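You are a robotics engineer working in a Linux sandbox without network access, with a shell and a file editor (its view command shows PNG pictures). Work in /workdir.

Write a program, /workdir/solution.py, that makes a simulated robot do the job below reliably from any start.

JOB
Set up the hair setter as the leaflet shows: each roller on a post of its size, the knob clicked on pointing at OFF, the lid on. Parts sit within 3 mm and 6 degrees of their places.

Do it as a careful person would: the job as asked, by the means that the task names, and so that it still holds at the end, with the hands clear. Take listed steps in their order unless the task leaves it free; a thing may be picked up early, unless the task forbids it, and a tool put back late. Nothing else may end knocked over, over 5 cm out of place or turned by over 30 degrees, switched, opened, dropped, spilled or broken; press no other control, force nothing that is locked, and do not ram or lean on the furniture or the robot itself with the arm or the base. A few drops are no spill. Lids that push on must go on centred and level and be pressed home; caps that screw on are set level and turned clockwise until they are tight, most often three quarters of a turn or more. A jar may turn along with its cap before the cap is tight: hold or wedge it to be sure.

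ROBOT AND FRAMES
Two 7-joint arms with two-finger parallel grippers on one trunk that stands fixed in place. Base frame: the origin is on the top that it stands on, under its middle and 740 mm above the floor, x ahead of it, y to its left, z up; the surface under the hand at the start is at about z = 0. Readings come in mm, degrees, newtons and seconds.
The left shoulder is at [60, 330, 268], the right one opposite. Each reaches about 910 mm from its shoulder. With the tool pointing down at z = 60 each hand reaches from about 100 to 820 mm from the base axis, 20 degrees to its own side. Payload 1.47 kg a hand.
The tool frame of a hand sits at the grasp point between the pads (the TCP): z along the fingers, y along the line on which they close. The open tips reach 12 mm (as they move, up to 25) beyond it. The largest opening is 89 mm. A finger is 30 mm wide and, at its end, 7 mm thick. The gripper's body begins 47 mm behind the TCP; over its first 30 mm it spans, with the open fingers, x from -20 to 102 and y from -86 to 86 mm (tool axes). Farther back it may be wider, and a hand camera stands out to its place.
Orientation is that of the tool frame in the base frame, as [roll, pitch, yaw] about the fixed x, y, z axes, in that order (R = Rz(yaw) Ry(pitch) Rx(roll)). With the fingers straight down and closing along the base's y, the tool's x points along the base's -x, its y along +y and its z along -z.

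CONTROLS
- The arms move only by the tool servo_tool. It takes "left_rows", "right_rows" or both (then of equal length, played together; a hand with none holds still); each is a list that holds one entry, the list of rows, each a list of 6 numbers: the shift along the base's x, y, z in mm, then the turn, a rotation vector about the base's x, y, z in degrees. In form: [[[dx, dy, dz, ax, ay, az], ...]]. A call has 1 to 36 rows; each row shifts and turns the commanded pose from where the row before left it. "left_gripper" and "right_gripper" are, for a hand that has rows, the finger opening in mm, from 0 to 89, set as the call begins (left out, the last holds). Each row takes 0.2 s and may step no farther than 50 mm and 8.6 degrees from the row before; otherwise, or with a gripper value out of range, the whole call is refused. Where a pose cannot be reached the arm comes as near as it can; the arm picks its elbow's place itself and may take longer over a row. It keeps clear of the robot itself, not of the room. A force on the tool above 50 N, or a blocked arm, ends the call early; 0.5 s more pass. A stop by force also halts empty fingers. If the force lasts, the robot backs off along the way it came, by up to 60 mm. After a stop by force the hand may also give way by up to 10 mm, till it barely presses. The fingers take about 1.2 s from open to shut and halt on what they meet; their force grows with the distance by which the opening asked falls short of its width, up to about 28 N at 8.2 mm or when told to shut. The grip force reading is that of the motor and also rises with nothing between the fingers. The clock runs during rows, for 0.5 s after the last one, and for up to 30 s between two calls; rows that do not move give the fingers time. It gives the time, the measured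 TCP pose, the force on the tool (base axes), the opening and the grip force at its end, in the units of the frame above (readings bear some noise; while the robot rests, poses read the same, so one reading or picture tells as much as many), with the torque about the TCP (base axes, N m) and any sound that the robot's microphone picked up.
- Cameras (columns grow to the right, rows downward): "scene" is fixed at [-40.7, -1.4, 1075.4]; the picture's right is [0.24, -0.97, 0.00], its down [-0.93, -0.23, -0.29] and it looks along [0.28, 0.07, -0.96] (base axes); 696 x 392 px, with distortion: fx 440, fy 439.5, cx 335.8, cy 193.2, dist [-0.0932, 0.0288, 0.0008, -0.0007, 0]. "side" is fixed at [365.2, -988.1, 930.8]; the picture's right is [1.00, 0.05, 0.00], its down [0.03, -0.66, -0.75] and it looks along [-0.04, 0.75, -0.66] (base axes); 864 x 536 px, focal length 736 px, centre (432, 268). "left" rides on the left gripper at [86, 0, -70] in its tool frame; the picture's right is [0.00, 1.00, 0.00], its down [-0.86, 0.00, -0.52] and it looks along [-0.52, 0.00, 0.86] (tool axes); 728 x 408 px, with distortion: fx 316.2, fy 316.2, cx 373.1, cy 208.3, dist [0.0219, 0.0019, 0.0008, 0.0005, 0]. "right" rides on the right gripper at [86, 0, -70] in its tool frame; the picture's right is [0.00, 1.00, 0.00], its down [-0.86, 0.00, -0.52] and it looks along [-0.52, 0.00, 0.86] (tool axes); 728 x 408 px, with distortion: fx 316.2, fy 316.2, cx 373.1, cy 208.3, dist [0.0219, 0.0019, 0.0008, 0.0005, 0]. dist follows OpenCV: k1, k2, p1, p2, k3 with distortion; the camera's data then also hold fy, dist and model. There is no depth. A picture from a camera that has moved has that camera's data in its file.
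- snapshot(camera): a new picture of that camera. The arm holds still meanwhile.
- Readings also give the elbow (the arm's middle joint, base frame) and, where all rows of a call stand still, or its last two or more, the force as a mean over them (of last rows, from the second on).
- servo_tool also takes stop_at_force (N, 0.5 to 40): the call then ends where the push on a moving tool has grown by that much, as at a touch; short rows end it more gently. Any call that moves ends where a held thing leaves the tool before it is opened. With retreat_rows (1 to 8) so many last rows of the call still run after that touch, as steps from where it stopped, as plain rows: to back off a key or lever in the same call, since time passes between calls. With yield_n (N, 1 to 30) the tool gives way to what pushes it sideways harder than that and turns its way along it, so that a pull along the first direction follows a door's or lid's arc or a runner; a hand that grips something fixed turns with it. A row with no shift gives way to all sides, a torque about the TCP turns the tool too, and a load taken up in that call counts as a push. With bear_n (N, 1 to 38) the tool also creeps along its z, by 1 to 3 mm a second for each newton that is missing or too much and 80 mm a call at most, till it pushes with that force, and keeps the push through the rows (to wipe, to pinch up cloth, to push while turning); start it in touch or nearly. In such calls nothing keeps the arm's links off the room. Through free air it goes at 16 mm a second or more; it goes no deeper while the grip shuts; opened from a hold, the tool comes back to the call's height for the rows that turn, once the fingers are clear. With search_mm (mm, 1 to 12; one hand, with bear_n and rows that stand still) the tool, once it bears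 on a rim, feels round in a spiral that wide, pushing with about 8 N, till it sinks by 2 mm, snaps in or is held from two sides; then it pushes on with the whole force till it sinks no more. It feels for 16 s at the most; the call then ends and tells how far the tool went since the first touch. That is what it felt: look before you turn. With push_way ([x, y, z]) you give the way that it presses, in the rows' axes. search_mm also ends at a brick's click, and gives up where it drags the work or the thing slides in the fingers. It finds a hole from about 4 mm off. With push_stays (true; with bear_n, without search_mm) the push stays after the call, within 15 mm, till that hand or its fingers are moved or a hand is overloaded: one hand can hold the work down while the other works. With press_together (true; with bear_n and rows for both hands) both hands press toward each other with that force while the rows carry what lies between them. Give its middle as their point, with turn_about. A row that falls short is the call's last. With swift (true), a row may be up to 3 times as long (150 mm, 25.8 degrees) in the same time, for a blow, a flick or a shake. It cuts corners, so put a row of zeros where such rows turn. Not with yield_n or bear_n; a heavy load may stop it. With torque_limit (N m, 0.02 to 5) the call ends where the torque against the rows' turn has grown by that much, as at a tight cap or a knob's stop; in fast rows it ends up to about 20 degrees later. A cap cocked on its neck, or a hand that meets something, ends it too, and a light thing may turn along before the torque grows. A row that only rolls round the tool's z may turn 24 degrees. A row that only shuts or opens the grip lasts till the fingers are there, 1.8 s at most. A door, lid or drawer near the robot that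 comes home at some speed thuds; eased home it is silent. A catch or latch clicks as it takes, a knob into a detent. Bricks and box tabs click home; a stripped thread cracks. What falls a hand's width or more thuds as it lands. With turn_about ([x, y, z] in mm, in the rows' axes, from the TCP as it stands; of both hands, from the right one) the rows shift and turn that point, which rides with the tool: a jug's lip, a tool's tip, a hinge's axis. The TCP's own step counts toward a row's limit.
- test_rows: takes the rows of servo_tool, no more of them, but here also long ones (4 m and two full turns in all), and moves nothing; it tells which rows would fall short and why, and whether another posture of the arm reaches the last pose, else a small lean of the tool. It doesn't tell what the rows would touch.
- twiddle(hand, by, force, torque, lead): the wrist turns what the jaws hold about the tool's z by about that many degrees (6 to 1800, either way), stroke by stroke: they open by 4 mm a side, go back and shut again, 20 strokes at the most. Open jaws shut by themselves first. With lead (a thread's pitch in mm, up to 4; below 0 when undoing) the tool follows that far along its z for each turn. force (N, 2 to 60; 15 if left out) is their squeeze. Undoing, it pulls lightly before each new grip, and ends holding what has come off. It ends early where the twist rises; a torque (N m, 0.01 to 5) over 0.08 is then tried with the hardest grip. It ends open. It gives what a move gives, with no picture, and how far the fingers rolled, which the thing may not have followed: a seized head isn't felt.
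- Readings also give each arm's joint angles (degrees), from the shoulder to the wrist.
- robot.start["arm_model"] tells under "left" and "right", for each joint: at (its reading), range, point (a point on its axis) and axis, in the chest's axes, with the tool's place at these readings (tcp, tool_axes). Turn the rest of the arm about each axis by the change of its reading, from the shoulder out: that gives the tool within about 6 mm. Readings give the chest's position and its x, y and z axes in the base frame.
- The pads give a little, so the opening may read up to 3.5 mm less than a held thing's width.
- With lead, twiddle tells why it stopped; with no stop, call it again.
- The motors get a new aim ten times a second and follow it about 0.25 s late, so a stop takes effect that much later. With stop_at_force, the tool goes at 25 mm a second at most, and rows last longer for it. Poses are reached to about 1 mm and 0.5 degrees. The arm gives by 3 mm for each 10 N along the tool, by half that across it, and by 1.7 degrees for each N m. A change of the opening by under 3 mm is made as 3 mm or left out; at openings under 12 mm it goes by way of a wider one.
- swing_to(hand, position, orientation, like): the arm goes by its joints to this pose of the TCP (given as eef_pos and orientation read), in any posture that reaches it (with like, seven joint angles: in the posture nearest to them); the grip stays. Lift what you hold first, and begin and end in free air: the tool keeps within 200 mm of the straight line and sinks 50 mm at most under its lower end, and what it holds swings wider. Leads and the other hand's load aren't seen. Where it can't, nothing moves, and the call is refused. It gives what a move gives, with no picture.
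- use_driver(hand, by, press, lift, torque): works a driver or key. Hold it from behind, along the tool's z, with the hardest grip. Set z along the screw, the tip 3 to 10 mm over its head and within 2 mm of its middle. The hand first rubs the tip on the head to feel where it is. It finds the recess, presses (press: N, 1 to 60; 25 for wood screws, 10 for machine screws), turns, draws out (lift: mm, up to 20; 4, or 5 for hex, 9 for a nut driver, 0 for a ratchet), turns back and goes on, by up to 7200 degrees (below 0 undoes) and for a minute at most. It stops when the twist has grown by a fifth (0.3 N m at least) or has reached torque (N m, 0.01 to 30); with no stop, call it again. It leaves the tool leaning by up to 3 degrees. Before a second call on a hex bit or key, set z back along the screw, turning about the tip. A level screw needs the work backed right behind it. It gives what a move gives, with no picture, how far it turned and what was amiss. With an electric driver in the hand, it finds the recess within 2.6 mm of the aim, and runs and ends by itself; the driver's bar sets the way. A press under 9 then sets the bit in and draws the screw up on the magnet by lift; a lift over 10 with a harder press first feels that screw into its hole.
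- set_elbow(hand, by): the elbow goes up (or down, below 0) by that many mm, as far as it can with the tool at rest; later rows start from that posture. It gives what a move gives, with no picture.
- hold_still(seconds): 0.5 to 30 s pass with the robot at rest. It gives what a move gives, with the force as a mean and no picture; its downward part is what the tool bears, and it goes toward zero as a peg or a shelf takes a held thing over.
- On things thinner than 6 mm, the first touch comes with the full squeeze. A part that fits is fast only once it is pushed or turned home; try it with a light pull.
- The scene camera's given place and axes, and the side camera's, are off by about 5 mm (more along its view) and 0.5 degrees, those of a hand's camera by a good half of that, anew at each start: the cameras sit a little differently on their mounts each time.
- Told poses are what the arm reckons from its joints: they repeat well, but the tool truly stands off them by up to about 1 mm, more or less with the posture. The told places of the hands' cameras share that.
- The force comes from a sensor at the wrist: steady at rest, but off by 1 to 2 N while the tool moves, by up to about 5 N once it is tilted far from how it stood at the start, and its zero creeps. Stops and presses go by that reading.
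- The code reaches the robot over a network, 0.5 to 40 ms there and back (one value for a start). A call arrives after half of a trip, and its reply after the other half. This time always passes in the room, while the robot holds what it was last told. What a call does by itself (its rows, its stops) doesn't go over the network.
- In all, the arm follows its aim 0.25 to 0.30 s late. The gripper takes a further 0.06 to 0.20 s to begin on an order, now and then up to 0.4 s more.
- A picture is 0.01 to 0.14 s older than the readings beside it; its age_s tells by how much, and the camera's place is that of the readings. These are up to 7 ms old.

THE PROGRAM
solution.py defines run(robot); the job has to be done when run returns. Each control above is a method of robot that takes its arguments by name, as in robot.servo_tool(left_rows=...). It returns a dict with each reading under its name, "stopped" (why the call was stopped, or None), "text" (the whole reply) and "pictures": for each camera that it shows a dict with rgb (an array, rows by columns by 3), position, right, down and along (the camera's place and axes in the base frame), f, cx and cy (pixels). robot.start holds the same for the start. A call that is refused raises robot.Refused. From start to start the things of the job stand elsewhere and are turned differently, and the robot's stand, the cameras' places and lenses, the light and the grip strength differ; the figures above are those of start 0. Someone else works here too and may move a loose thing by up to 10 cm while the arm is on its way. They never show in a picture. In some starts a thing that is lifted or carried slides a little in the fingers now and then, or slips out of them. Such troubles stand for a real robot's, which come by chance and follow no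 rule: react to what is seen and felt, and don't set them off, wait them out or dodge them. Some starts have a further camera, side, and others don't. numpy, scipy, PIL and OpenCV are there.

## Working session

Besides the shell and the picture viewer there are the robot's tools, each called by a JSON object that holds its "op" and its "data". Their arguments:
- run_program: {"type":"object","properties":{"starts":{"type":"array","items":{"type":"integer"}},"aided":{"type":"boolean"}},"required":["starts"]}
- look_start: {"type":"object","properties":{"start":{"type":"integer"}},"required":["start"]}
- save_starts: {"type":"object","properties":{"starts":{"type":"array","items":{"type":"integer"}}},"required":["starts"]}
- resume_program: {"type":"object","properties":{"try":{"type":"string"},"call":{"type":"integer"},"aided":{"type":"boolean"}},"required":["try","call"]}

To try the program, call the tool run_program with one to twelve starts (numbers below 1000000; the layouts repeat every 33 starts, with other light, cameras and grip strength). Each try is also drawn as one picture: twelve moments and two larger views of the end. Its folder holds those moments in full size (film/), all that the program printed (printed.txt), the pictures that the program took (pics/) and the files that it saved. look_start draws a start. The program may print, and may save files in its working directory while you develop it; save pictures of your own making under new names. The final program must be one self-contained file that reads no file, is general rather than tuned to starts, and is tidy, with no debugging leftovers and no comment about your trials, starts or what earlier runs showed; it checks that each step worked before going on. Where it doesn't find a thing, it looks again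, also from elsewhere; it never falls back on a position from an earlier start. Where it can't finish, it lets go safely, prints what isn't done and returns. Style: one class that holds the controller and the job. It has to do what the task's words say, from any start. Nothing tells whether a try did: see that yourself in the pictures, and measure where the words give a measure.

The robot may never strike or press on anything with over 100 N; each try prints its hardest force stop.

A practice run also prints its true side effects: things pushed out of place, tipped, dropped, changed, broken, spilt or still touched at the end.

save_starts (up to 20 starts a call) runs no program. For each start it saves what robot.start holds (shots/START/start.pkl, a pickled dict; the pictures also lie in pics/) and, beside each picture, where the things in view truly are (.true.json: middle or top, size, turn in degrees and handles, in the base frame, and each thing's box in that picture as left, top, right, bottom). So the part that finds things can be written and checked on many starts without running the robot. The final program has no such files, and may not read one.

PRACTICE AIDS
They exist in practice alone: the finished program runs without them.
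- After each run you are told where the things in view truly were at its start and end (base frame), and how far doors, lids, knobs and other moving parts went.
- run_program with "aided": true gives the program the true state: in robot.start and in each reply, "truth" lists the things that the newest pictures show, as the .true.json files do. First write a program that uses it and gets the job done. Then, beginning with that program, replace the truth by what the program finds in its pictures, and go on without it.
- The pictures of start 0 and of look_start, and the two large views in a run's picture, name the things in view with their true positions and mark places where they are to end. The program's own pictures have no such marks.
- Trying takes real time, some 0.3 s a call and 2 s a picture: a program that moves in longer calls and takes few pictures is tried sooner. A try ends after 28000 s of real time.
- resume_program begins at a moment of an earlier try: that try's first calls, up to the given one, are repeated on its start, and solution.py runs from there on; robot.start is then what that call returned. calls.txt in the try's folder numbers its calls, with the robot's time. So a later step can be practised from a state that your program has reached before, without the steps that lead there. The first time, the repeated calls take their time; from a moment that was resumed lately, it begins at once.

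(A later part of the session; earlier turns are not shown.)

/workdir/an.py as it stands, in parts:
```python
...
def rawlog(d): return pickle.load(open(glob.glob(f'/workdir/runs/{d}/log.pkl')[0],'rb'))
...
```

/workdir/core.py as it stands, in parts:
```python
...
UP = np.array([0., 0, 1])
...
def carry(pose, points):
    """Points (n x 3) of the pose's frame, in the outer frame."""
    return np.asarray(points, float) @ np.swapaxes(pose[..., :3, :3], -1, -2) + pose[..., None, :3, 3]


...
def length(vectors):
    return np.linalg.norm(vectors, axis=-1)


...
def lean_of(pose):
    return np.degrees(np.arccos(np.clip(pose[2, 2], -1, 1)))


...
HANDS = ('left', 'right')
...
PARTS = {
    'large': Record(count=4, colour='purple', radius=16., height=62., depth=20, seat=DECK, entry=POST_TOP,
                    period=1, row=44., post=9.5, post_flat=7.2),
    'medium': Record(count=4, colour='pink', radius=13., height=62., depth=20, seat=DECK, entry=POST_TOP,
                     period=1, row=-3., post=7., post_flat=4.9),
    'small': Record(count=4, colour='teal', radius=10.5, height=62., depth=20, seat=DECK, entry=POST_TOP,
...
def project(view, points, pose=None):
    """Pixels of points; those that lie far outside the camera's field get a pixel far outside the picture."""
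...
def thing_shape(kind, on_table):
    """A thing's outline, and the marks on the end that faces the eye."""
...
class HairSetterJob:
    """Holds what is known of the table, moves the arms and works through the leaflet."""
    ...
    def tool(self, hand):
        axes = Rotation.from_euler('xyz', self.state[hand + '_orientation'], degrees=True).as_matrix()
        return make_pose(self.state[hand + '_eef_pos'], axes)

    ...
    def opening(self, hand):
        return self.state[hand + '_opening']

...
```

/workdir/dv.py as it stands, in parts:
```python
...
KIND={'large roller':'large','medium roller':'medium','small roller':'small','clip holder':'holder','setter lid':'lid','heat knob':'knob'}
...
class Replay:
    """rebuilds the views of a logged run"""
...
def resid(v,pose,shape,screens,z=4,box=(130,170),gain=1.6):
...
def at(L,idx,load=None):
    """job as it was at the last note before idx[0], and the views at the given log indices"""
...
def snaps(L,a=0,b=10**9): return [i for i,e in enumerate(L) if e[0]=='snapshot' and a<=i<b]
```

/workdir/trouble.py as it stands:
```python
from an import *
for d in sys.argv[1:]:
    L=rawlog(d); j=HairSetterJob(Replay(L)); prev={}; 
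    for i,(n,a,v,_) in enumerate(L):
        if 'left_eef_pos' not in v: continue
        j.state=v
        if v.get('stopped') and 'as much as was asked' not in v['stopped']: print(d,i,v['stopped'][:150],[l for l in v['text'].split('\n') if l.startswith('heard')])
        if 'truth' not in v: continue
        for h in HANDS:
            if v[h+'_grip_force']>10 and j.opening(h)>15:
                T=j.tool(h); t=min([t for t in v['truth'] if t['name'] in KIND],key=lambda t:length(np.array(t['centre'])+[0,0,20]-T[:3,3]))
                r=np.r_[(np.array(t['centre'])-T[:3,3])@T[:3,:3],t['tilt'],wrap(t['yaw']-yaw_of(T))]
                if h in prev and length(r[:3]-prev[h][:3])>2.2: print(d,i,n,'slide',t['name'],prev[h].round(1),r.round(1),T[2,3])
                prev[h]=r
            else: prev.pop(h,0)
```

{"op": "run_program", "data": {"starts": [3,5,7,8], "aided": true}}

```text
start 3: the program ran to its end; ended at 1162 s after 744 calls; force stops 0; side effects: none; picture: runs/016_start3/film.png
truly, at the start (base frame, mm): hair setter base middle [288.0, 63.0, 46.0], turned -87.0 degrees; large roller middle [438.0, 258.0, 31.0], turned 137.0 degrees; large roller middle [423.0, 502.0, 31.0], turned 51.0 degrees; large roller middle [216.0, 305.0, 31.0], turned -118.0 degrees; large roller middle [127.0, 433.0, 31.0], turned -53.0 degrees; medium roller middle [122.0, 249.0, 31.0], turned 101.0 degrees; medium roller middle [342.0, 253.0, 31.0], turned -53.0 degrees; medium roller middle [382.0, 371.0, 31.0], turned 102.0 degrees; medium roller middle [247.0, 364.0, 31.0], turned -81.0 degrees; small roller middle [241.0, 242.0, 31.0], turned -114.0 degrees; small roller middle [401.0, 326.0, 31.0], turned 122.0 degrees; small roller middle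 [308.0, 315.0, 31.0], turned 1.0 degrees; small roller middle [469.0, 125.0, 31.0], turned -49.0 degrees; clip holder middle [213.0, -176.0, 21.0], turned 68.0 degrees; setter lid middle [438.0, -196.0, 48.0], turned -82.0 degrees; heat knob middle [348.0, -388.0, 9.0], turned 126.0 degrees
truly, at the end (base frame, mm): hair setter base middle [288.0, 63.0, 46.0], turned -87.0 degrees; large roller middle [335.0, 32.0, 73.0], turned 19.0 degrees; large roller middle [330.0, 124.0, 73.0], turned -36.0 degrees; large roller middle [327.0, 170.0, 73.0], turned -115.0 degrees; large roller middle [332.0, 79.0, 73.0], turned 165.0 degrees; medium roller middle [283.0, 121.0, 73.0], turned 60.0 degrees; medium roller middle [288.0, 30.0, 73.0], turned -150.0 degrees; medium roller middle [280.0, 167.0, 73.0], turned 74.0 degrees; medium roller middle [285.0, 75.0, 73.0], turned -93.0 degrees; small roller middle [237.0, 165.0, 73.0], turned -140.0 degrees; small roller middle [241.0, 119.0, 73.0], turned -10.0 degrees; small roller middle [243.0, 73.0, 73.0], turned -102.0 degrees; small roller middle [246.0, 27.0, 73.0], turned 59.0 degrees; clip holder middle [213.0, -176.0, 21.0], turned 68.0 degrees; setter lid middle [438.0, -196.0, 48.0], turned -82.0 degrees; heat knob middle [401.0, -458.0, 15.0], turned 0.0 degrees
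  DROP large A 61 [435. 285. 208.]
Looking again: the large roller has left the fingers.
  survey at 62 39.8
  step without progress 124 ['large']
  step without progress 162 ['large']
Looking again: a large roller is not where it was.
  survey at 175 154.2
  step without progress 233 ['large']
  step without progress 259 ['large']
  DROP medium B 443 [366. 240. 208.]
Looking again: the medium roller has left the fingers.
  survey at 444 372.7
  step without progress 512 ['medium']
  step without progress 534 ['medium']
  DROP small B 701 [401. 262. 210.]
Looking again: the small roller has left the fingers.
  survey at 702 614.0
  step without progress 755 ['small']
  DROP knob B 907 [ 343. -270.  205.]
Looking again: the knob has left the fingers.
  survey at 908 819.5
  step without progress 954 ['knob']
  step without progress 974 ['knob']
  step without progress 994 ['knob']
  step without progress 1014 ['knob']
  step without progress 1034 ['knob']
Looking again: the knob has left the fingers.
  survey at 1052 984.9
Looking again: a knob is not where it was.
  survey at 1074 1014.8
Looking again: a knob is not where it was.
  survey at 1096 1047.5
Looking again: a knob is not where it was.
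  survey at 1118 1079.1
  step without progress 1162 ['knob']
  step without progress 1182 ['knob']
Not done: 1 x knob not in place.
Not done: 1 x clip holder not in place.
Not done: 1 x lid not in place.
t 1162.0 real 1161

start 5: the program ran to its end; ended at 392 s after 249 calls; force stops 0; side effects: none; picture: runs/016_start5/film.png
truly, at the start (base frame, mm): hair setter base middle [359.0, 243.0, 46.0], turned -166.0 degrees; large roller middle [513.0, 442.0, 31.0], turned -72.0 degrees; large roller middle [591.0, 676.0, 31.0], turned 109.0 degrees; large roller middle [144.0, 568.0, 31.0], turned -90.0 degrees; large roller middle [258.0, 724.0, 31.0], turned 47.0 degrees; medium roller middle [292.0, 619.0, 31.0], turned -68.0 degrees; medium roller middle [403.0, 413.0, 31.0], turned 49.0 degrees; medium roller middle [353.0, 593.0, 31.0], turned -124.0 degrees; medium roller middle [399.0, 644.0, 31.0], turned 158.0 degrees; small roller middle [175.0, 452.0, 31.0], turned 171.0 degrees; small roller middle [454.0, 606.0, 31.0], turned 179.0 degrees; small roller middle [323.0, 485.0, 31.0], turned -162.0 degrees; small roller middle [538.0, 382.0, 31.0], turned 88.0 degrees; clip holder middle [212.0, 55.0, 21.0], turned 96.0 degrees; setter lid middle [384.0, -129.0, 48.0], turned 106.0 degrees; heat knob middle [106.0, 23.0, 9.0], turned -144.0 degrees
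truly, at the end (base frame, mm): hair setter base middle [359.0, 243.0, 46.0], turned -166.0 degrees; large roller middle [360.0, 61.0, 16.0], turned 90.0 degrees; large roller middle [591.0, 676.0, 31.0], turned 109.0 degrees; large roller middle [144.0, 568.0, 31.0], turned -90.0 degrees; large roller middle [258.0, 724.0, 31.0], turned 47.0 degrees; medium roller middle [292.0, 619.0, 31.0], turned -68.0 degrees; medium roller middle [403.0, 413.0, 31.0], turned 49.0 degrees; medium roller middle [353.0, 593.0, 31.0], turned -124.0 degrees; medium roller middle [399.0, 644.0, 31.0], turned 158.0 degrees; small roller middle [175.0, 452.0, 31.0], turned 171.0 degrees; small roller middle [454.0, 606.0, 31.0], turned 179.0 degrees; small roller middle [323.0, 485.0, 31.0], turned -162.0 degrees; small roller middle [538.0, 382.0, 31.0], turned 88.0 degrees; clip holder middle [212.0, 55.0, 21.0], turned 96.0 degrees; setter lid middle [384.0, -129.0, 48.0], turned 106.0 degrees; heat knob middle [106.0, 23.0, 9.0], turned -144.0 degrees
  DROP large A 55 [537. 452. 207.]
Looking again: the large roller has left the fingers.
  survey at 56 43.3
  step without progress 124 ['large']
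  step without progress 148 ['large']
  step without progress 174 ['large']
  step without progress 198 ['large']
  step without progress 222 ['large']
  step without progress 246 ['large']
  step without progress 270 ['large']
Looking again: the large roller has left the fingers.
  survey at 288 268.1
  step without progress 351 ['large']
  step without progress 373 ['large']
  step without progress 395 ['large']
Not done: 4 x large roller not in place.
Not done: 4 x medium roller not in place.
Not done: 4 x small roller not in place.
Not done: 1 x knob not in place.
Not done: 1 x clip holder not in place.
Not done: 1 x lid not in place.
t 392.4 real 421

start 7: the program ran to its end; ended at 910 s after 593 calls; force stops 0; side effects: none; picture: runs/016_start7/film.png
truly, at the start (base frame, mm): hair setter base middle [328.0, -167.0, 46.0], turned -62.0 degrees; large roller middle [425.0, 67.0, 31.0], turned 152.0 degrees; large roller middle [446.0, 253.0, 31.0], turned 93.0 degrees; large roller middle [70.0, 74.0, 31.0], turned 108.0 degrees; large roller middle [238.0, 308.0, 31.0], turned -125.0 degrees; medium roller middle [129.0, 163.0, 31.0], turned 115.0 degrees; medium roller middle [256.0, 47.0, 31.0], turned -71.0 degrees; medium roller middle [358.0, 129.0, 31.0], turned 138.0 degrees; medium roller middle [190.0, 133.0, 31.0], turned 55.0 degrees; small roller middle [199.0, 28.0, 31.0], turned 123.0 degrees; small roller middle [457.0, 207.0, 31.0], turned -87.0 degrees; small roller middle [140.0, -8.0, 31.0], turned 168.0 degrees; small roller middle [359.0, 50.0, 31.0], turned -93.0 degrees; clip holder middle [89.0, -211.0, 21.0], turned 57.0 degrees; setter lid middle [387.0, -498.0, 48.0], turned 114.0 degrees; heat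 knob middle [240.0, -429.0, 9.0], turned -42.0 degrees
truly, at the end (base frame, mm): hair setter base middle [328.0, -167.0, 46.0], turned -62.0 degrees; large roller middle [317.0, -53.0, 73.0], turned 170.0 degrees; large roller middle [339.0, -95.0, 73.0], turned 76.0 degrees; large roller middle [382.0, -176.0, 73.0], turned 1.0 degrees; large roller middle [361.0, -135.0, 73.0], turned -127.0 degrees; medium roller middle [297.0, -116.0, 73.0], turned 53.0 degrees; medium roller middle [341.0, -197.0, 73.0], turned -39.0 degrees; medium roller middle [319.0, -156.0, 73.0], turned 91.0 degrees; medium roller middle [275.0, -75.0, 73.0], turned 53.0 degrees; small roller middle [238.0, -96.0, 73.0], turned 131.0 degrees; small roller middle [282.0, -177.0, 73.0], turned -163.0 degrees; small roller middle [304.0, -217.0, 73.0], turned -179.0 degrees; small roller middle [261.0, -136.0, 73.0], turned -140.0 degrees; clip holder middle [412.0, -239.0, 63.0], turned -62.0 degrees; setter lid middle [312.0, -135.0, 90.0], turned 118.0 degrees; heat knob middle [341.0, -277.0, 52.0], turned -63.0 degrees
  DROP large A 57 [448.  51. 207.]
Looking again: the large roller has left the fingers.
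  survey at 58 41.3
  step without progress 130 ['large']
  DROP medium B 308 [254.  56. 210.]
Looking again: the medium roller has left the fingers.
  survey at 309 243.9
Looking again: a medium roller is not where it was.
  survey at 339 279.7
  step without progress 406 ['medium']
  step without progress 436 ['medium']
  DROP small B 596 [224.  29. 210.]
Looking again: the small roller has left the fingers.
  survey at 597 509.8
  step without progress 651 ['small']
  step without progress 678 ['small']
  DROP knob B 830 [ 290. -407.  213.]
Looking again: the knob has left the fingers.
  survey at 831 741.8
  DROP holder B 909 [ 102. -206.  210.]
Looking again: the clip holder has left the fingers.
  survey at 910 832.1
t 909.5 real 975

start 8: the program ran to its end; ended at 1717 s after 842 calls; force stops 0; side effects: none; picture: runs/016_start8/film.png
truly, at the start (base frame, mm): hair setter base middle [301.0, -109.0, 46.0], turned 5.0 degrees; large roller middle [430.0, 101.0, 31.0], turned -2.0 degrees; large roller middle [346.0, 275.0, 31.0], turned 75.0 degrees; large roller middle [223.0, 97.0, 31.0], turned -74.0 degrees; large roller middle [209.0, 371.0, 31.0], turned 165.0 degrees; medium roller middle [62.0, 175.0, 31.0], turned -68.0 degrees; medium roller middle [282.0, 38.0, 31.0], turned -82.0 degrees; medium roller middle [203.0, 143.0, 31.0], turned 7.0 degrees; medium roller middle [212.0, 265.0, 31.0], turned -58.0 degrees; small roller middle [191.0, 37.0, 31.0], turned 10.0 degrees; small roller middle [544.0, 168.0, 31.0], turned 125.0 degrees; small roller middle [263.0, 163.0, 31.0], turned 139.0 degrees; small roller middle [367.0, 46.0, 31.0], turned -102.0 degrees; clip holder middle [182.0, -472.0, 21.0], turned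 -178.0 degrees; setter lid middle [384.0, -440.0, 48.0], turned 90.0 degrees; heat knob middle [261.0, -246.0, 9.0], turned 70.0 degrees
truly, at the end (base frame, mm): hair setter base middle [301.0, -109.0, 46.0], turned 5.0 degrees; large roller middle [330.0, -62.0, 73.0], turned 33.0 degrees; large roller middle [193.0, -74.0, 73.0], turned 65.0 degrees; large roller middle [284.0, -66.0, 73.0], turned 155.0 degrees; large roller middle [238.0, -70.0, 73.0], turned 155.0 degrees; medium roller middle [242.0, -116.0, 73.0], turned -60.0 degrees; medium roller middle [334.0, -109.0, 73.0], turned -35.0 degrees; medium roller middle [196.0, -121.0, 73.0], turned -47.0 degrees; medium roller middle [288.0, -113.0, 73.0], turned -68.0 degrees; small roller middle [337.0, -151.0, 73.0], turned -67.0 degrees; small roller middle [200.0, -163.0, 73.0], turned 100.0 degrees; small roller middle [245.0, -159.0, 73.0], turned 43.0 degrees; small roller middle [292.0, -155.0, 73.0], turned -73.0 degrees; clip holder middle [182.0, -472.0, 21.0], turned -178.0 degrees; setter lid middle [384.0, -440.0, 48.0], turned 90.0 degrees; heat knob middle [277.0, -214.0, 15.0], turned -41.0 degrees
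  DROP large A 63 [223. 124. 207.]
Looking again: the large roller has left the fingers.
  survey at 64 39.3
  step without progress 143 ['large']
  step without progress 179 ['large']
  step without progress 218 ['large']
  step without progress 240 ['large']
  DROP medium B 410 [280.  60. 208.]
Looking again: the medium roller has left the fingers.
  survey at 411 316.3
  step without progress 476 ['medium']
  step without progress 505 ['medium']
Looking again: the arm has no free way.
  survey at 642 525.7
  survey at 670 564.3
  step without progress 722 ['small']
  step without progress 749 ['small']
  DROP small B 768 [383.  60. 210.]
Looking again: the small roller has left the fingers.
  survey at 769 680.6
  step without progress 820 ['small']
  step without progress 846 ['small']
Looking again: the small roller has left the fingers.
  survey at 953 865.8
  step without progress 1001 ['small']
  DROP knob B 1046 [ 233. -243.  203.]
Looking again: the knob has left the fingers.
  survey at 1047 977.3
Looking again: there is no way to bring a knob home.
  survey at 1071 1025.8
Looking again: there is no way to bring a knob home.
  survey at 1097 1090.5
Looking again: the arm has no free way.
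  survey at 1126 1171.9
Looking again: there is no way to bring a knob home.
  survey at 1151 1225.1
Looking again: there is no way to bring a knob home.
  survey at 1178 1290.0
Looking again: there is no way to bring a knob home.
  survey at 1204 1356.0
Looking again: there is no way to bring a knob home.
  survey at 1230 1425.8
Looking again: there is no way to bring a knob home.
  survey at 1257 1493.4
Looking again: there is no way to bring a knob home.
  survey at 1283 1560.1
Looking again: there is no way to bring a knob home.
  survey at 1310 1627.1
Looking again: the arm has no free way.
Not done: 1 x knob not in place.
Not done: 1 x clip holder not in place.
Not done: 1 x lid not in place.
t 1717.0 real 1848
```

```bash
cd /workdir && cat > tl.py <<'E'
"""tl.py run kind from to: timeline of a fallen thing"""
from an import *
d,kind,a0,a1=sys.argv[1],sys.argv[2],int(sys.argv[3]),int(sys.argv[4])
L=rawlog(d); j=HairSetterJob(Replay(L)); tr=[]
def mid(P): return carry(P,[UP*PARTS[kind].height/2])[0]
def desc(P): return f'{mid(P).round(1)} lean {lean_of(P):.0f} to {np.degrees(np.arctan2(P[1,2],P[0,2])):.0f}'
def tru(p):
    c=[t for t in tr if KIND.get(t['name'])==kind]
    if not c: return '-'
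    t=min(c,key=lambda t:length(np.array(t['centre'])-p)); return f"true {t['centre']} tilt {t['tilt']} yaw {t['yaw']}"
for i,(n,a,v,_) in enumerate(L[:a1]):
    tr=v.get('truth',tr)
    if 'left_eef_pos' in v: j.state=v
    if i<a0: continue
    if n=='note' and a['tag']=='fit' and (a['where'] in('find_stray','fit_fallen','align') or a['where']=='inspect' and L[i-1][0]=='snapshot'):
        print(i,'  ',a['where'],'%.2f'%a['share'],a['count'],desc(a['pose']),tru(mid(a['pose'])))
    if 'refused' in v: print(i,v)
    if n=='servo_tool' and 'refused' not in v:
        for h in HANDS:
            if h+'_rows' in a and (h+'_gripper' in a and j.tool(h)[2,3]<150 or v['stopped']):
                T=j.tool(h); print(i,h[0],a.get(h+'_gripper',(v['stopped'] or '')[28:50]),j.opening(h),T[:3,3],'z',T[:3,2],np.round(v[h+'_wrist_force']),tru(T[:3,3]))
E
python tl.py 016_start5 large 55 290; python - <<'E'
from an import *
L=rawlog('016_start5')
print([t for n,a,v,_ in L[100:125] for t in v.get('truth',[]) if t['tilt']>20][0])
E
```

```text
91    fit_fallen 0.75 257 [435.8 467.   16. ] lean 90 to 163 true [436.0, 468.0, 16.0] tilt 90 yaw -108.0
97    inspect 1.00 88 [436.  466.6  16. ] lean 90 to 162 true [436.0, 468.0, 16.0] tilt 90 yaw -108.0
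107    inspect 0.97 83 [435.7 466.9  15.9] lean 90 to 162 true [436.0, 468.0, 16.0] tilt 90 yaw -108.0
115 l 52.0 61.9 [435.2 466.7  26.8] z [-0. -0. -1.] [0. 0. 1.] true [436.0, 468.0, 16.0] tilt 90 yaw -107.0
121 l : the force on the too 61.9 [359.7  60.6  28.6] z [-0.   -0.01 -1.  ] [0. 0. 1.] true [361.0, 60.0, 16.0] tilt 90 yaw 180.0
122 l 68.0 68.4 [359.6  60.6  28.5] z [-0.   -0.01 -1.  ] [0. 0. 1.] true [363.0, 60.0, 16.0] tilt 90 yaw -180.0
129    inspect 0.77 97 [362.7  59.4  16. ] lean 90 to 90 true [363.0, 60.0, 16.0] tilt 90 yaw -180.0
135    inspect 0.76 94 [362.8  59.7  16. ] lean 90 to 90 true [363.0, 60.0, 16.0] tilt 90 yaw -180.0
139 l 22.0 31.5 [362.2  80.9  30.2] z [-0.  0. -1.] [-0.  0.  1.] true [363.0, 60.0, 16.0] tilt 90 yaw -179.0
145 l : the force on the too 31.5 [440.2 101.4  30.1] z [-0.    0.01 -1.  ] [0. 0. 1.] true [440.0, 81.0, 16.0] tilt 90 yaw -179.0
146 l 38.0 37.6 [440.2 101.4  30.1] z [-0.    0.01 -1.  ] [-0.  0.  0.] true [440.0, 81.0, 16.0] tilt 90 yaw -180.0
155    inspect 0.74 93 [439.8  79.7  16. ] lean 90 to 90 true [440.0, 81.0, 16.0] tilt 90 yaw -180.0
161    inspect 0.83 103 [440.   80.3  16. ] lean 90 to 90 true [440.0, 81.0, 16.0] tilt 90 yaw -180.0
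165 r 22.0 30.8 [439.4  59.7  30.9] z [ 0.01 -0.01 -1.  ] [ 0. -0.  0.] true [440.0, 81.0, 16.0] tilt 89 yaw -180.0
171 r ): the force on the to 30.8 [359.8  39.1  30.5] z [ 0.01 -0.01 -1.  ] [0. 0. 0.] true [360.0, 60.0, 16.0] tilt 89 yaw -179.0
172 r 38.0 38.0 [359.7  39.1  30.5] z [ 0.01 -0.01 -1.  ] [0. 0. 0.] true [360.0, 60.0, 16.0] tilt 89 yaw -179.0
179    inspect 0.69 87 [359.7  58.8  16. ] lean 90 to 90 true [360.0, 60.0, 16.0] tilt 89 yaw -179.0
185    inspect 0.85 105 [359.9  59.8  16. ] lean 90 to 90 true [360.0, 60.0, 16.0] tilt 89 yaw -179.0
189 r 22.0 30.8 [360.2  39.7  30.8] z [-0.  0. -1.] [ 0. -0.  0.] true [360.0, 60.0, 16.0] tilt 89 yaw -179.0
195 r ): the force on the to 30.8 [440.   59.5  31. ] z [-0.  0. -1.] [0. 0. 0.] true [440.0, 80.0, 16.0] tilt 89 yaw -179.0
196 r 38.0 38.0 [440.   59.5  30.9] z [-0.  0. -1.] [0. 0. 0.] true [440.0, 80.0, 16.0] tilt 89 yaw -179.0
203    inspect 0.70 88 [439.7  78.9  16. ] lean 90 to 90 true [440.0, 80.0, 16.0] tilt 89 yaw -179.0
209    inspect 0.85 105 [439.9  79.6  16. ] lean 90 to 90 true [440.0, 80.0, 16.0] tilt 89 yaw -179.0
213 r 22.0 30.8 [440.3  58.6  30.3] z [-0.  0. -1.] [ 0. -0.  0.] true [440.0, 80.0, 16.0] tilt 89 yaw -179.0
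219 r ): the force on the to 30.8 [359.8  38.6  30.3] z [ 0.  0. -1.] [0. 0. 0.] true [360.0, 60.0, 16.0] tilt 89 yaw -179.0
220 r 38.0 38.0 [359.8  38.6  30.2] z [ 0.  0. -1.] [ 0. -0. -0.] true [360.0, 60.0, 16.0] tilt 89 yaw -179.0
227    inspect 0.75 94 [359.8  59.2  16. ] lean 90 to 90 true [360.0, 60.0, 16.0] tilt 89 yaw -179.0
233    inspect 0.85 105 [360.   60.2  16. ] lean 90 to 90 true [360.0, 60.0, 16.0] tilt 89 yaw -179.0
237 r 22.0 30.8 [360.5  39.4  29.9] z [ 0.01 -0.01 -1.  ] [ 0. -0. -0.] true [360.0, 61.0, 16.0] tilt 89 yaw -179.0
243 r ): the force on the to 30.8 [440.4  59.7  30.2] z [ 0.01 -0.01 -1.  ] [0. 0. 1.] true [441.0, 81.0, 16.0] tilt 89 yaw -179.0
244 r 38.0 38.0 [440.4  59.7  30.1] z [ 0.01 -0.01 -1.  ] [ 0.  0. -0.] true [441.0, 81.0, 16.0] tilt 90 yaw -179.0
251    inspect 0.63 80 [440.5  79.8  16. ] lean 90 to 90 true [441.0, 81.0, 16.0] tilt 90 yaw -179.0
257    inspect 0.85 106 [440.7  80.4  16. ] lean 90 to 90 true [441.0, 81.0, 16.0] tilt 90 yaw -179.0
261 r 22.0 30.8 [441.3  59.9  31.5] z [-0.  0. -1.] [ 0. -0.  0.] true [441.0, 81.0, 16.0] tilt 89 yaw -178.0
267 r ): the force on the to 30.8 [360.4  39.4  31.1] z [-0.  0. -1.] [ 0. -0.  0.] true [360.0, 60.0, 16.0] tilt 89 yaw -179.0
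268 r 38.0 38.0 [360.5  39.4  31.1] z [-0.  0. -1.] [ 0.  0. -0.] true [360.0, 60.0, 16.0] tilt 89 yaw -179.0
275    inspect 0.79 100 [360.3  59.4  16. ] lean 90 to 91 true [360.0, 60.0, 16.0] tilt 89 yaw -179.0
281    inspect 0.85 105 [360.5  60.   16. ] lean 90 to 91 true [360.0, 60.0, 16.0] tilt 89 yaw -179.0
285 r 22.0 30.8 [361.4  39.5  30.3] z [-0.  0. -1.] [ 0. -0. -0.] true [361.0, 61.0, 16.0] tilt 89 yaw -179.0
286 r ): the held thing left 22.0 [360.9  38.9 124. ] z [-0.  0. -1.] [ 0. -0. -0.] true [359.0, 51.0, 16.0] tilt 90 yaw 180.0
{'name': 'large roller', 'centre': [436.0, 468.0, 16.0], 'size': [32.0, 32.0, 62.0], 'yaw': -108.0, 'tilt': 90, 'foot_top_z': [-6.0, 39.0]}
```

```bash
cd /workdir && python tl.py 016_start3 large 60 300; echo; python tl.py 016_start3 knob 905 1200 | cut -c1-150
```

```text
97    fit_fallen 0.75 197 [406.4  98.4  16. ] lean 90 to 152 true [407.0, 98.0, 16.0] tilt 90 yaw 62.0
103    inspect 1.00 108 [468.2 124.5  31. ] lean 0 to -58 true [407.0, 98.0, 16.0] tilt 90 yaw 62.0
110    inspect 0.86 93 [468.5 124.4  31. ] lean 0 to -72 true [407.0, 98.0, 16.0] tilt 90 yaw 62.0
115 l 11.0 20.7 [468.3 124.2  67.3] z [ 0.  0. -1.] [ 0. -0. -0.] true [407.0, 98.0, 16.0] tilt 90 yaw 62.0
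121 l : the force on the too 20.7 [260.9 520.6  67. ] z [-0.  0. -1.] [-0. -0.  0.] true [127.0, 433.0, 31.0] tilt 0 yaw -53.0
122 l 27.0 27.3 [260.9 520.5  67. ] z [-0.  0. -1.] [ 0. -1. -0.] true [127.0, 433.0, 31.0] tilt 0 yaw -53.0
131    inspect 0.86 108 [408.4  98.5  16. ] lean 90 to -28 true [407.0, 98.0, 16.0] tilt 90 yaw 62.0
139    inspect 0.83 104 [408.3  98.   16. ] lean 90 to -28 true [407.0, 98.0, 16.0] tilt 90 yaw 62.0
147    inspect 0.85 106 [408.2  97.9  15.9] lean 90 to -28 true [407.0, 98.0, 16.0] tilt 90 yaw 62.0
153 r 22.0 31.2 [408.1  97.6  31.2] z [-0.  0. -1.] [-0.  0. -0.] true [407.0, 98.0, 16.0] tilt 90 yaw 62.0
159 r ): the force on the to 31.2 [ 499.9 -440.3   31.2] z [-0.    0.01 -1.  ] [-0.  1.  0.] true [500.0, -439.0, 16.0] tilt 90 yaw 0.0
160 r 38.0 38.1 [ 499.8 -440.3   31.2] z [-0.    0.01 -1.  ] [-0.  0. -0.] true [500.0, -439.0, 16.0] tilt 90 yaw 0.0
167    inspect 1.00 90 [ 499.9 -440.    16. ] lean 90 to -90 true [500.0, -439.0, 16.0] tilt 90 yaw 0.0
173    inspect 0.10 8 [ 489.7 -449.6   16. ] lean 90 to -92 true [452.0, -462.0, 16.0] tilt 90 yaw -97.0
210    fit_fallen 0.86 292 [ 451.9 -462.9   16. ] lean 90 to 173 true [452.0, -462.0, 16.0] tilt 90 yaw -97.0
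216    inspect 0.79 99 [ 451.7 -462.7   16. ] lean 90 to 173 true [452.0, -462.0, 16.0] tilt 90 yaw -97.0
221    inspect 0.79 98 [ 451.9 -462.8   16. ] lean 90 to 173 true [452.0, -462.0, 16.0] tilt 90 yaw -97.0
224 r 22.0 31.5 [ 451.6 -462.8   30.8] z [ 0.  0. -1.] [ 0.  1. -0.] true [452.0, -462.0, 16.0] tilt 90 yaw -97.0
230 r ): the force on the to 31.5 [ 399.6 -520.3   30.7] z [ 0.  0. -1.] [0. 0. 0.] true [400.0, -520.0, 16.0] tilt 90 yaw -90.0
231 r 38.0 38.4 [ 399.6 -520.4   30.7] z [ 0.  0. -1.] [ 0.  1. -0.] true [400.0, -522.0, 16.0] tilt 90 yaw -90.0
240    inspect 0.90 96 [ 401.2 -522.6   16. ] lean 90 to -180 true [400.0, -522.0, 16.0] tilt 90 yaw -90.0
245    inspect 0.90 112 [ 401.4 -522.9   16. ] lean 90 to -180 true [400.0, -522.0, 16.0] tilt 90 yaw -90.0
248 r 22.0 31.5 [ 374.5 -522.9   32.6] z [ 0.5  -0.   -0.86] [-0.  0. -0.] true [400.0, -522.0, 16.0] tilt 90 yaw -89.0
256 r ): the force on the to 31.5 [ 508.8 -425.    58.1] z [-0.43 -0.75 -0.5 ] [-0.  1.  0.] true [500.0, -441.0, 32.0] tilt 4 yaw -44.0
257 r 38.0 37.5 [ 508.6 -425.2   58. ] z [-0.43 -0.75 -0.5 ] [-0.  0. -0.] true [498.0, -443.0, 31.0] tilt 0 yaw -44.0
264    inspect 1.00 124 [ 498.2 -443.6   31. ] lean 0 to -179 true [498.0, -443.0, 31.0] tilt 0 yaw -44.0
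269    inspect 0.94 116 [ 498.5 -443.5   31. ] lean 0 to 178 true [498.0, -443.0, 31.0] tilt 0 yaw -44.0
272 r 22.0 32.1 [ 497.9 -442.6   66.7] z [-0.  0. -1.] [-0.  0. -0.] true [498.0, -442.0, 31.0] tilt 0 yaw -44.0
277    align 0.87 76 [334.2  32.3 168.8] lean 0 to -12 true [334.0, 33.0, 169.0] tilt 0 yaw 19.0
282    align 0.93 79 [334.9  31.6 143. ] lean 0 to 137 true [335.0, 32.0, 143.0] tilt 0 yaw 19.0
284 r ): the force on the to 32.1 [335.1  31.5 108.6] z [-0. -0. -1.] [-1.  0.  0.] true [335.0, 32.0, 73.0] tilt 0 yaw 19.0
285 r 38.0 38.1 [335.1  31.5 108.6] z [-0. -0. -1.] [-1.  0. -0.] true [335.0, 32.0, 73.0] tilt 0 yaw 19.0
295    inspect 0.99 123 [217.6 304.9  31. ] lean 0 to -58 true [216.0, 305.0, 31.0] tilt 0 yaw -118.0

929    inspect 0.97 57 [ 359.2 -305.2    9. ] lean 180 to 66 true [359.0, -305.0, 9.0] tilt 180 yaw -151.0
935    inspect 1.00 59 [ 359.5 -304.7    9. ] lean 180 to 50 true [359.0, -305.0, 9.0] tilt 180 yaw -151.0
941    inspect 0.90 53 [ 359.5 -305.     9. ] lean 180 to 67 true [359.0, -305.0, 9.0] tilt 180 yaw -151.0
945 r 20.0 30.0 [ 351.9 -319.9   29.1] z [ 0.43  0.75 -0.5 ] [-0.  0. -1.] true [360.0, -305.0, 9.0] tilt 180 yaw -151.0
951 r ): the force on the to 29.1 [ 280.3 -399.3   32.3] z [-0.5  -0.   -0.87] [-0.  0. -1.] true [260.0, -399.0, 16.0] tilt 92 yaw 92.0
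952 r 36.0 35.7 [ 280.2 -399.3   32.4] z [-0.5  -0.   -0.87] [-1.  0. -1.] true [262.0, -399.0, 15.0] tilt 90 yaw 90.0
959    inspect 1.00 35 [ 262.1 -398.8   15. ] lean 90 to 179 true [262.0, -399.0, 15.0] tilt 90 yaw 90.0
963    inspect 0.89 50 [ 262.  -399.6   15. ] lean 90 to 179 true [262.0, -399.0, 15.0] tilt 90 yaw 90.0
965 r 8.0 18.0 [ 261.9 -399.4   32.6] z [ 0.    0.5  -0.86] [-1.  0. -1.] true [262.0, -399.0, 15.0] tilt 90 yaw 90.0
971 r ): the force on the to 18.0 [ 299.4 -475.7   31.9] z [-0.01  0.26 -0.97] [-1.  0.  0.] true [299.0, -480.0, 15.0] tilt 90 yaw 91.0
972 r 24.0 24.3 [ 300.6 -475.3   31.7] z [-0.01  0.26 -0.97] [-1.  0. -1.] true [299.0, -477.0, 15.0] tilt 90 yaw 91.0
979    inspect 0.92 54 [ 300.  -477.9   15. ] lean 90 to -180 true [299.0, -477.0, 15.0] tilt 90 yaw 91.0
983    inspect 0.98 58 [ 300.1 -477.8   15. ] lean 90 to -180 true [299.0, -477.0, 15.0] tilt 90 yaw 91.0
985 r 20.0 29.7 [ 300.4 -477.8   29.5] z [-0.  0. -1.] [-1.  0. -1.] true [300.0, -477.0, 15.0] tilt 89 yaw 90.0
991 r ): the force on the to 29.7 [ 460.1 -439.9   29.3] z [-0.  0. -1.] [-1.  0. -0.] true [459.0, -439.0, 15.0] tilt 89 yaw 90.0
992 r 36.0 35.7 [ 460.1 -439.9   29.2] z [-0.  0. -1.] [-0.  0. -1.] true [459.0, -441.0, 15.0] tilt 90 yaw 90.0
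999    inspect 0.95 56 [ 459.9 -441.1   15. ] lean 90 to -180 true [459.0, -441.0, 15.0] tilt 90 yaw 90.0
1003    inspect 0.97 57 [ 459.7 -441.3   15. ] lean 90 to -180 true [459.0, -441.0, 15.0] tilt 90 yaw 90.0
1005 r 20.0 29.7 [ 460.1 -441.    29.3] z [-0.  0. -1.] [-0.  0. -1.] true [459.0, -440.0, 15.0] tilt 90 yaw 90.0
1011 r ): the force on the to 29.7 [ 401.1 -460.5   29.2] z [-0.  0. -1.] [-1.  0.  0.] true [400.0, -460.0, 15.0] tilt 90 yaw 90.0
1012 r 36.0 35.7 [ 401.1 -460.5   29.2] z [-0.  0. -1.] [-0.  0. -1.] true [400.0, -460.0, 15.0] tilt 90 yaw 90.0
1019    inspect 0.92 54 [ 400.8 -460.5   15. ] lean 90 to -180 true [400.0, -460.0, 15.0] tilt 90 yaw 90.0
1023    inspect 0.98 58 [ 400.9 -460.5   15. ] lean 90 to 180 true [400.0, -460.0, 15.0] tilt 90 yaw 90.0
1025 r 20.0 29.7 [ 400.2 -460.8   29.2] z [ 0. -0. -1.] [-1. -0. -1.] true [400.0, -460.0, 15.0] tilt 90 yaw 90.0
1031 r ): the force on the to 29.7 [ 479.5 -440.3   29.1] z [ 0. -0. -1.] [-0.  0. -0.] true [479.0, -440.0, 15.0] tilt 90 yaw 90.0
1032 r 36.0 35.7 [ 479.4 -440.3   29. ] z [ 0. -0. -1.] [-0.  0. -1.] true [479.0, -440.0, 15.0] tilt 90 yaw 90.0
1039    inspect 0.92 54 [ 480.1 -440.2   15. ] lean 90 to 180 true [479.0, -440.0, 15.0] tilt 90 yaw 90.0
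1043    inspect 1.00 59 [ 480.2 -440.2   15. ] lean 90 to 180 true [479.0, -440.0, 15.0] tilt 90 yaw 90.0
1045 r 20.0 29.7 [ 480.4 -440.    30.7] z [ 0. -0. -1.] [-0.  0. -1.] true [480.0, -439.0, 15.0] tilt 90 yaw 89.0
1050 r ): the held thing left 19.5 [ 399.3 -460.3   73.5] z [ 0.   -0.01 -1.  ] [-1.  0. -1.] true [363.0, -451.0, 15.0] tilt 90 yaw 68.0
1073    inspect 0.51 43 [ 363.9 -452.5    9. ] lean 0 to -120 true [363.0, -451.0, 15.0] tilt 90 yaw 68.0
1095    inspect 0.53 45 [ 364.5 -450.9    9. ] lean 0 to 170 true [363.0, -451.0, 15.0] tilt 90 yaw 68.0
1117    inspect 0.46 39 [ 365.8 -453.4    9. ] lean 0 to 163 true [363.0, -451.0, 15.0] tilt 90 yaw 68.0
1141    fit_fallen 0.96 195 [ 363.7 -451.8   15. ] lean 90 to 156 true [363.0, -451.0, 15.0] tilt 90 yaw 68.0
1147    inspect 1.00 59 [ 363.7 -451.6   15. ] lean 90 to 157 true [363.0, -451.0, 15.0] tilt 90 yaw 68.0
1151    inspect 1.00 59 [ 363.7 -451.6   15. ] lean 90 to 157 true [363.0, -451.0, 15.0] tilt 90 yaw 68.0
1153 r 20.0 29.7 [ 363.3 -451.8   30.5] z [-0.  0. -1.] [-0. -0. -0.] true [363.0, -451.0, 15.0] tilt 90 yaw 67.0
1159 r ): the force on the to 29.7 [ 459.6 -439.3   30.3] z [-0. -0. -1.] [-1.  0.  0.] true [459.0, -439.0, 15.0] tilt 90 yaw 90.0
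1160 r 36.0 35.7 [ 460.5 -439.3   30.1] z [-0. -0. -1.] [-1.  0. -0.] true [460.0, -439.0, 15.0] tilt 90 yaw 90.0
1167    inspect 0.92 54 [ 460.7 -439.2   15. ] lean 90 to 180 true [460.0, -439.0, 15.0] tilt 90 yaw 90.0
1171    inspect 1.00 59 [ 460.7 -439.2   15. ] lean 90 to 180 true [460.0, -439.0, 15.0] tilt 90 yaw 90.0
1173 r 20.0 29.7 [ 460.8 -439.    30.2] z [-0. -0. -1.] [-0.  0. -0.] true [460.0, -438.0, 15.0] tilt 90 yaw 90.0
1179 r ): the force on the to 29.7 [ 401.  -459.5   30.1] z [-0. -0. -1.] [-0.  0.  0.] true [401.0, -458.0, 15.0] tilt 90 yaw 0.0
1180 r 36.0 35.7 [ 400.9 -459.5   30.1] z [-0. -0. -1.] [-0.  0. -0.] true [401.0, -458.0, 15.0] tilt 90 yaw 0.0
```

```bash
cd /workdir && cat > crops.py <<'E'
"""crops.py out run:kind:idx ... : residual overlays at fit notes"""
from an import *
ims=[]
for s in sys.argv[2:]:
    d,kind,ii=s.split(':'); L=rawlog(d)
    for i in map(int,ii.split(',')):
        k=max(x for x in snaps(L) if x<i); j,(w,)=at(L,[k]); P=L[i][1]['pose']
        c=(project(w,carry(P,[UP*PARTS[kind].height/2]))[0]-(65,65)).astype(int).clip(0,[728-130,408-130])
        raw=cv2.resize(np.clip(w.rgb[c[1]:c[1]+130,c[0]:c[0]+130,::-1]*1.5,0,255).astype(np.uint8),None,fx=2,fy=2,interpolation=cv2.INTER_CUBIC)
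        ims.append(np.vstack([raw,resid(w,P,thing_shape(kind,P[2,3]<5),[],z=2,box=(130,130))]))
rows=[np.hstack(ims[i:i+6]+[np.zeros_like(ims[0])]*(0 if len(ims)<7 else 6-len(ims[i:i+6]))) for i in range(0,len(ims),6)]
cv2.imwrite(sys.argv[1],np.vstack(rows))
E
python crops.py tmp/c1.png 016_start5:large:107,135,161,251,257 016_start8:large:$(python tl.py 016_start8 large 60 143 | grep inspect | tail -1 | cut -d' ' -f1)
```

```text
(no output)
```

View /workdir/tmp/c1.png

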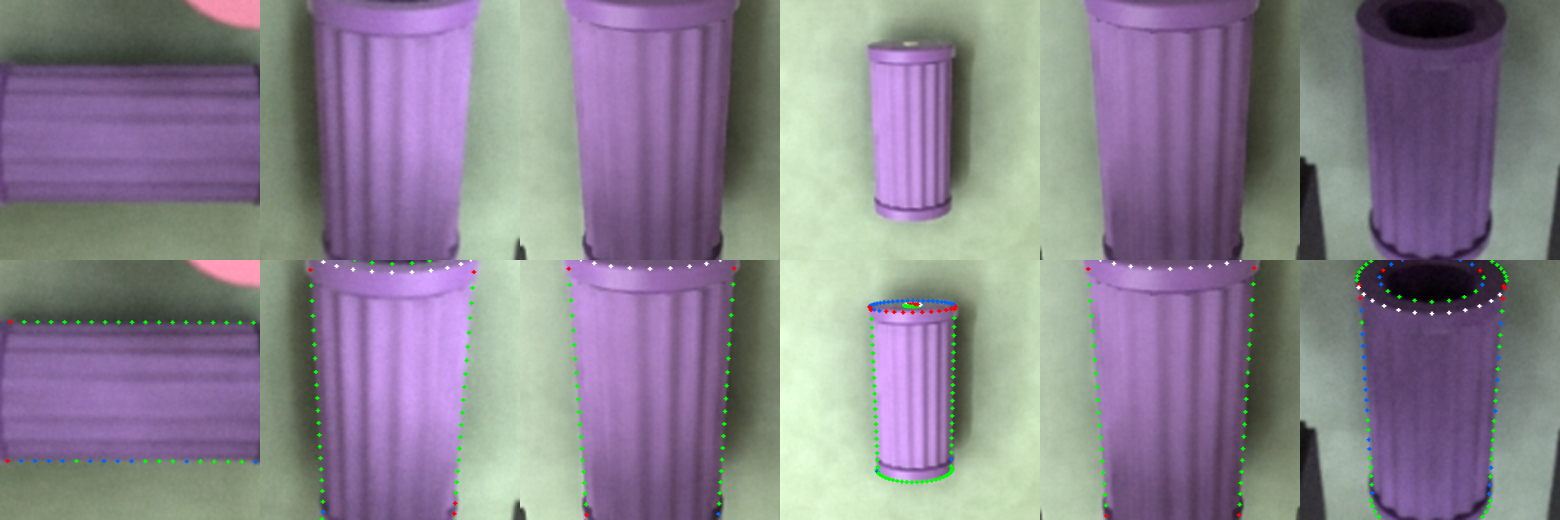

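```bash
cd /workdir && python trouble.py 016_start{3,5,7,8} | cut -c1-220; python an.py 016_start8 945 955; python tl.py 016_start8 small 940 1005;  python an.py 016_start3 1044 1052; python an.py 016_start8 625 675
```

```text
016_start3 1050 stopped in row 4 (right hand): the held thing left the tool; the commanded pose is now the measured one ['heard: thud']
016_start5 286 stopped in row 5 (right hand): the held thing left the tool; the commanded pose is now the measured one []
016_start8 952 stopped (left hand): the held thing left the tool; the commanded pose is now the measured one ['heard: thud']
946 servo l 858.7  [262.1, 163.0, 101.7] 34.8  
947 snapshot
949 servo l 861.0 {'stop_at_force': 4} [262.3, 163.8, 67.2] 34.8  
950 servo l 862.6 {'left_gripper': 11.0} [262.3, 163.8, 67.3] 20.8  
951 servo l 864.3  [264.1, 162.5, 205.2] 20.8  
952 swing l 865.8  [274.7, 28.3, 241.9] 10.8  d thing left the tool; the commanded pose is no heard: thud
954 swing l 872.1  [337.0, 250.5, 515.5] 10.8  
944    inspect 1.00 108 [262.6 163.   31. ] lean 0 to -45 true [263.0, 163.0, 31.0] tilt 0 yaw 139.0
948    inspect 0.93 100 [262.7 163.   31. ] lean 0 to -56 true [263.0, 163.0, 31.0] tilt 0 yaw 139.0
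950 l 11.0 20.8 [262.3 163.8  67.3] z [-0.  0. -1.] [ 0. -0. -1.] true [263.0, 163.0, 31.0] tilt 0 yaw 139.0
976    fit_fallen 0.91 267 [435.4 102.4  10.5] lean 90 to -166 true [437.0, 102.0, 11.0] tilt 90 yaw 104.0
985    inspect 1.00 72 [436.4 101.9  10.5] lean 90 to -166 true [437.0, 102.0, 11.0] tilt 90 yaw 104.0
989    inspect 0.99 71 [436.8 101.4  10.5] lean 90 to -166 true [437.0, 102.0, 11.0] tilt 90 yaw 104.0
991 r 11.0 20.8 [407.6  93.9  30.7] z [ 0.68  0.18 -0.71] [-1.  0.  0.] true [437.0, 102.0, 11.0] tilt 90 yaw 105.0
998 r ): the force on the to 20.8 [300.  118.9  61.5] z [-0.71  0.   -0.7 ] [-1. -0.  0.] true [280.0, 119.0, 31.0] tilt 0 yaw 23.0
999 r 27.0 26.8 [300.  119.5  61.5] z [-0.71  0.   -0.7 ] [-1.  0. -1.] true [280.0, 120.0, 31.0] tilt 0 yaw 23.0
1044 servo r 974.2 {'stop_at_force': 4} [480.5, -440.0, 30.0] 43.5  
1045 servo r 975.8 {'right_gripper': 20.0} [480.4, -440.0, 30.7] 29.7  
1046 servo r 977.8  [480.0, -440.2, 200.2] 29.7  
1047 swing r 979.9  [401.1, -459.7, 200.2] 29.7  
1048 servo r 981.6  [400.0, -460.0, 200.3] 29.7  
1050 servo r 983.1  [399.3, -460.3, 73.5] 19.5  ): the held thing left the tool; the commanded  heard: thud
1051 servo r 984.9  [400.5, -459.6, 199.8] 19.5  
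625 swing l 513.8  [116.8, 90.4, 202.6] 40.0  
626 swing l 515.7  [106.0, 188.0, 228.5] 40.0  
627 swing l 516.9  [46.5, 160.0, 204.1] 40.0  
628 servo l 517.9  [46.5, 160.3, 204.0] 40.0  
629 snapshot
634 servo l 519.9  [52.1, 165.9, 100.4] 40.0  
635 snapshot
639 servo l 522.2 {'stop_at_force': 4} [57.7, 172.8, 66.8] 40.0  
640 servo l 524.0 {'left_gripper': 16.0} [57.7, 172.8, 66.8] 25.6  
641 servo l 525.7  [47.1, 161.1, 203.6] 25.6  
643 snapshot
644 swing r 537.1  [337.0, -250.1, 515.7] 32.0  
645 servo r 538.8 {'right_gripper': 89.0} [337.0, -250.2, 515.6] 88.8  
646 snapshot
647 servo r 540.9 {'right_gripper': 16.0} [337.0, -250.1, 515.5] 15.6  
648 snapshot
649     fit_setter None 1.00 41 [-10.9   0.9   0.1   0.   -0.    0.1]
650     fit_setter None 0.87 406 [-1.6 -0.9 -0.8  0.  -0.  -0.3]
652 swing r 547.6  [232.4, -329.7, 789.9] 15.6  
653 swing l 553.7  [202.2, 197.3, 298.3] 25.6  
654 swing l 555.5  [238.0, -121.4, 204.8] 25.6  
655 servo l 556.5  [238.2, -121.1, 205.0] 25.6  
656 snapshot
657     align None 0.92 72 [-24.4  -6.5 136.5   0.1  -0.2  -0.2]
658     fit_setter None 0.94 307 [-1.   1.1 -0.5  0.1  0.3 -0.1]
660 servo l 557.9  [239.3, -117.8, 180.0] 25.6  
661 snapshot
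662     align None 0.97 75 [-23.4  -2.8 110.9   0.3  -0.4  -0.2]
663     fit_setter None 0.94 288 [-0.9  1.3 -0.7  0.1  0.2 -0.1]
664 servo l 561.8 {'stop_at_force': 5} [239.8, -119.7, 111.0] 25.6  : the force on the tool changed by as much as w
665 servo l 563.0 {'left_gripper': 32.0} [239.5, -118.5, 111.1] 32.0  
666 servo l 564.3  [239.8, -120.0, 204.7] 32.0  
667 snapshot
668     fit_setter None 0.95 300 [-1.1  1.5 -0.6  0.1  0.3 -0.2]
669     confirm medium 0.96 111 [-0.1  0.7  0.1  0.5 -0.7  0. ]
671 swing l 567.6  [337.1, 250.2, 515.6] 32.0  
672 servo l 569.6 {'left_gripper': 89.0} [337.2, 250.0, 515.5] 88.8  
673 snapshot
674 servo l 571.7 {'left_gripper': 16.0} [337.2, 250.0, 515.4] 15.9  
```

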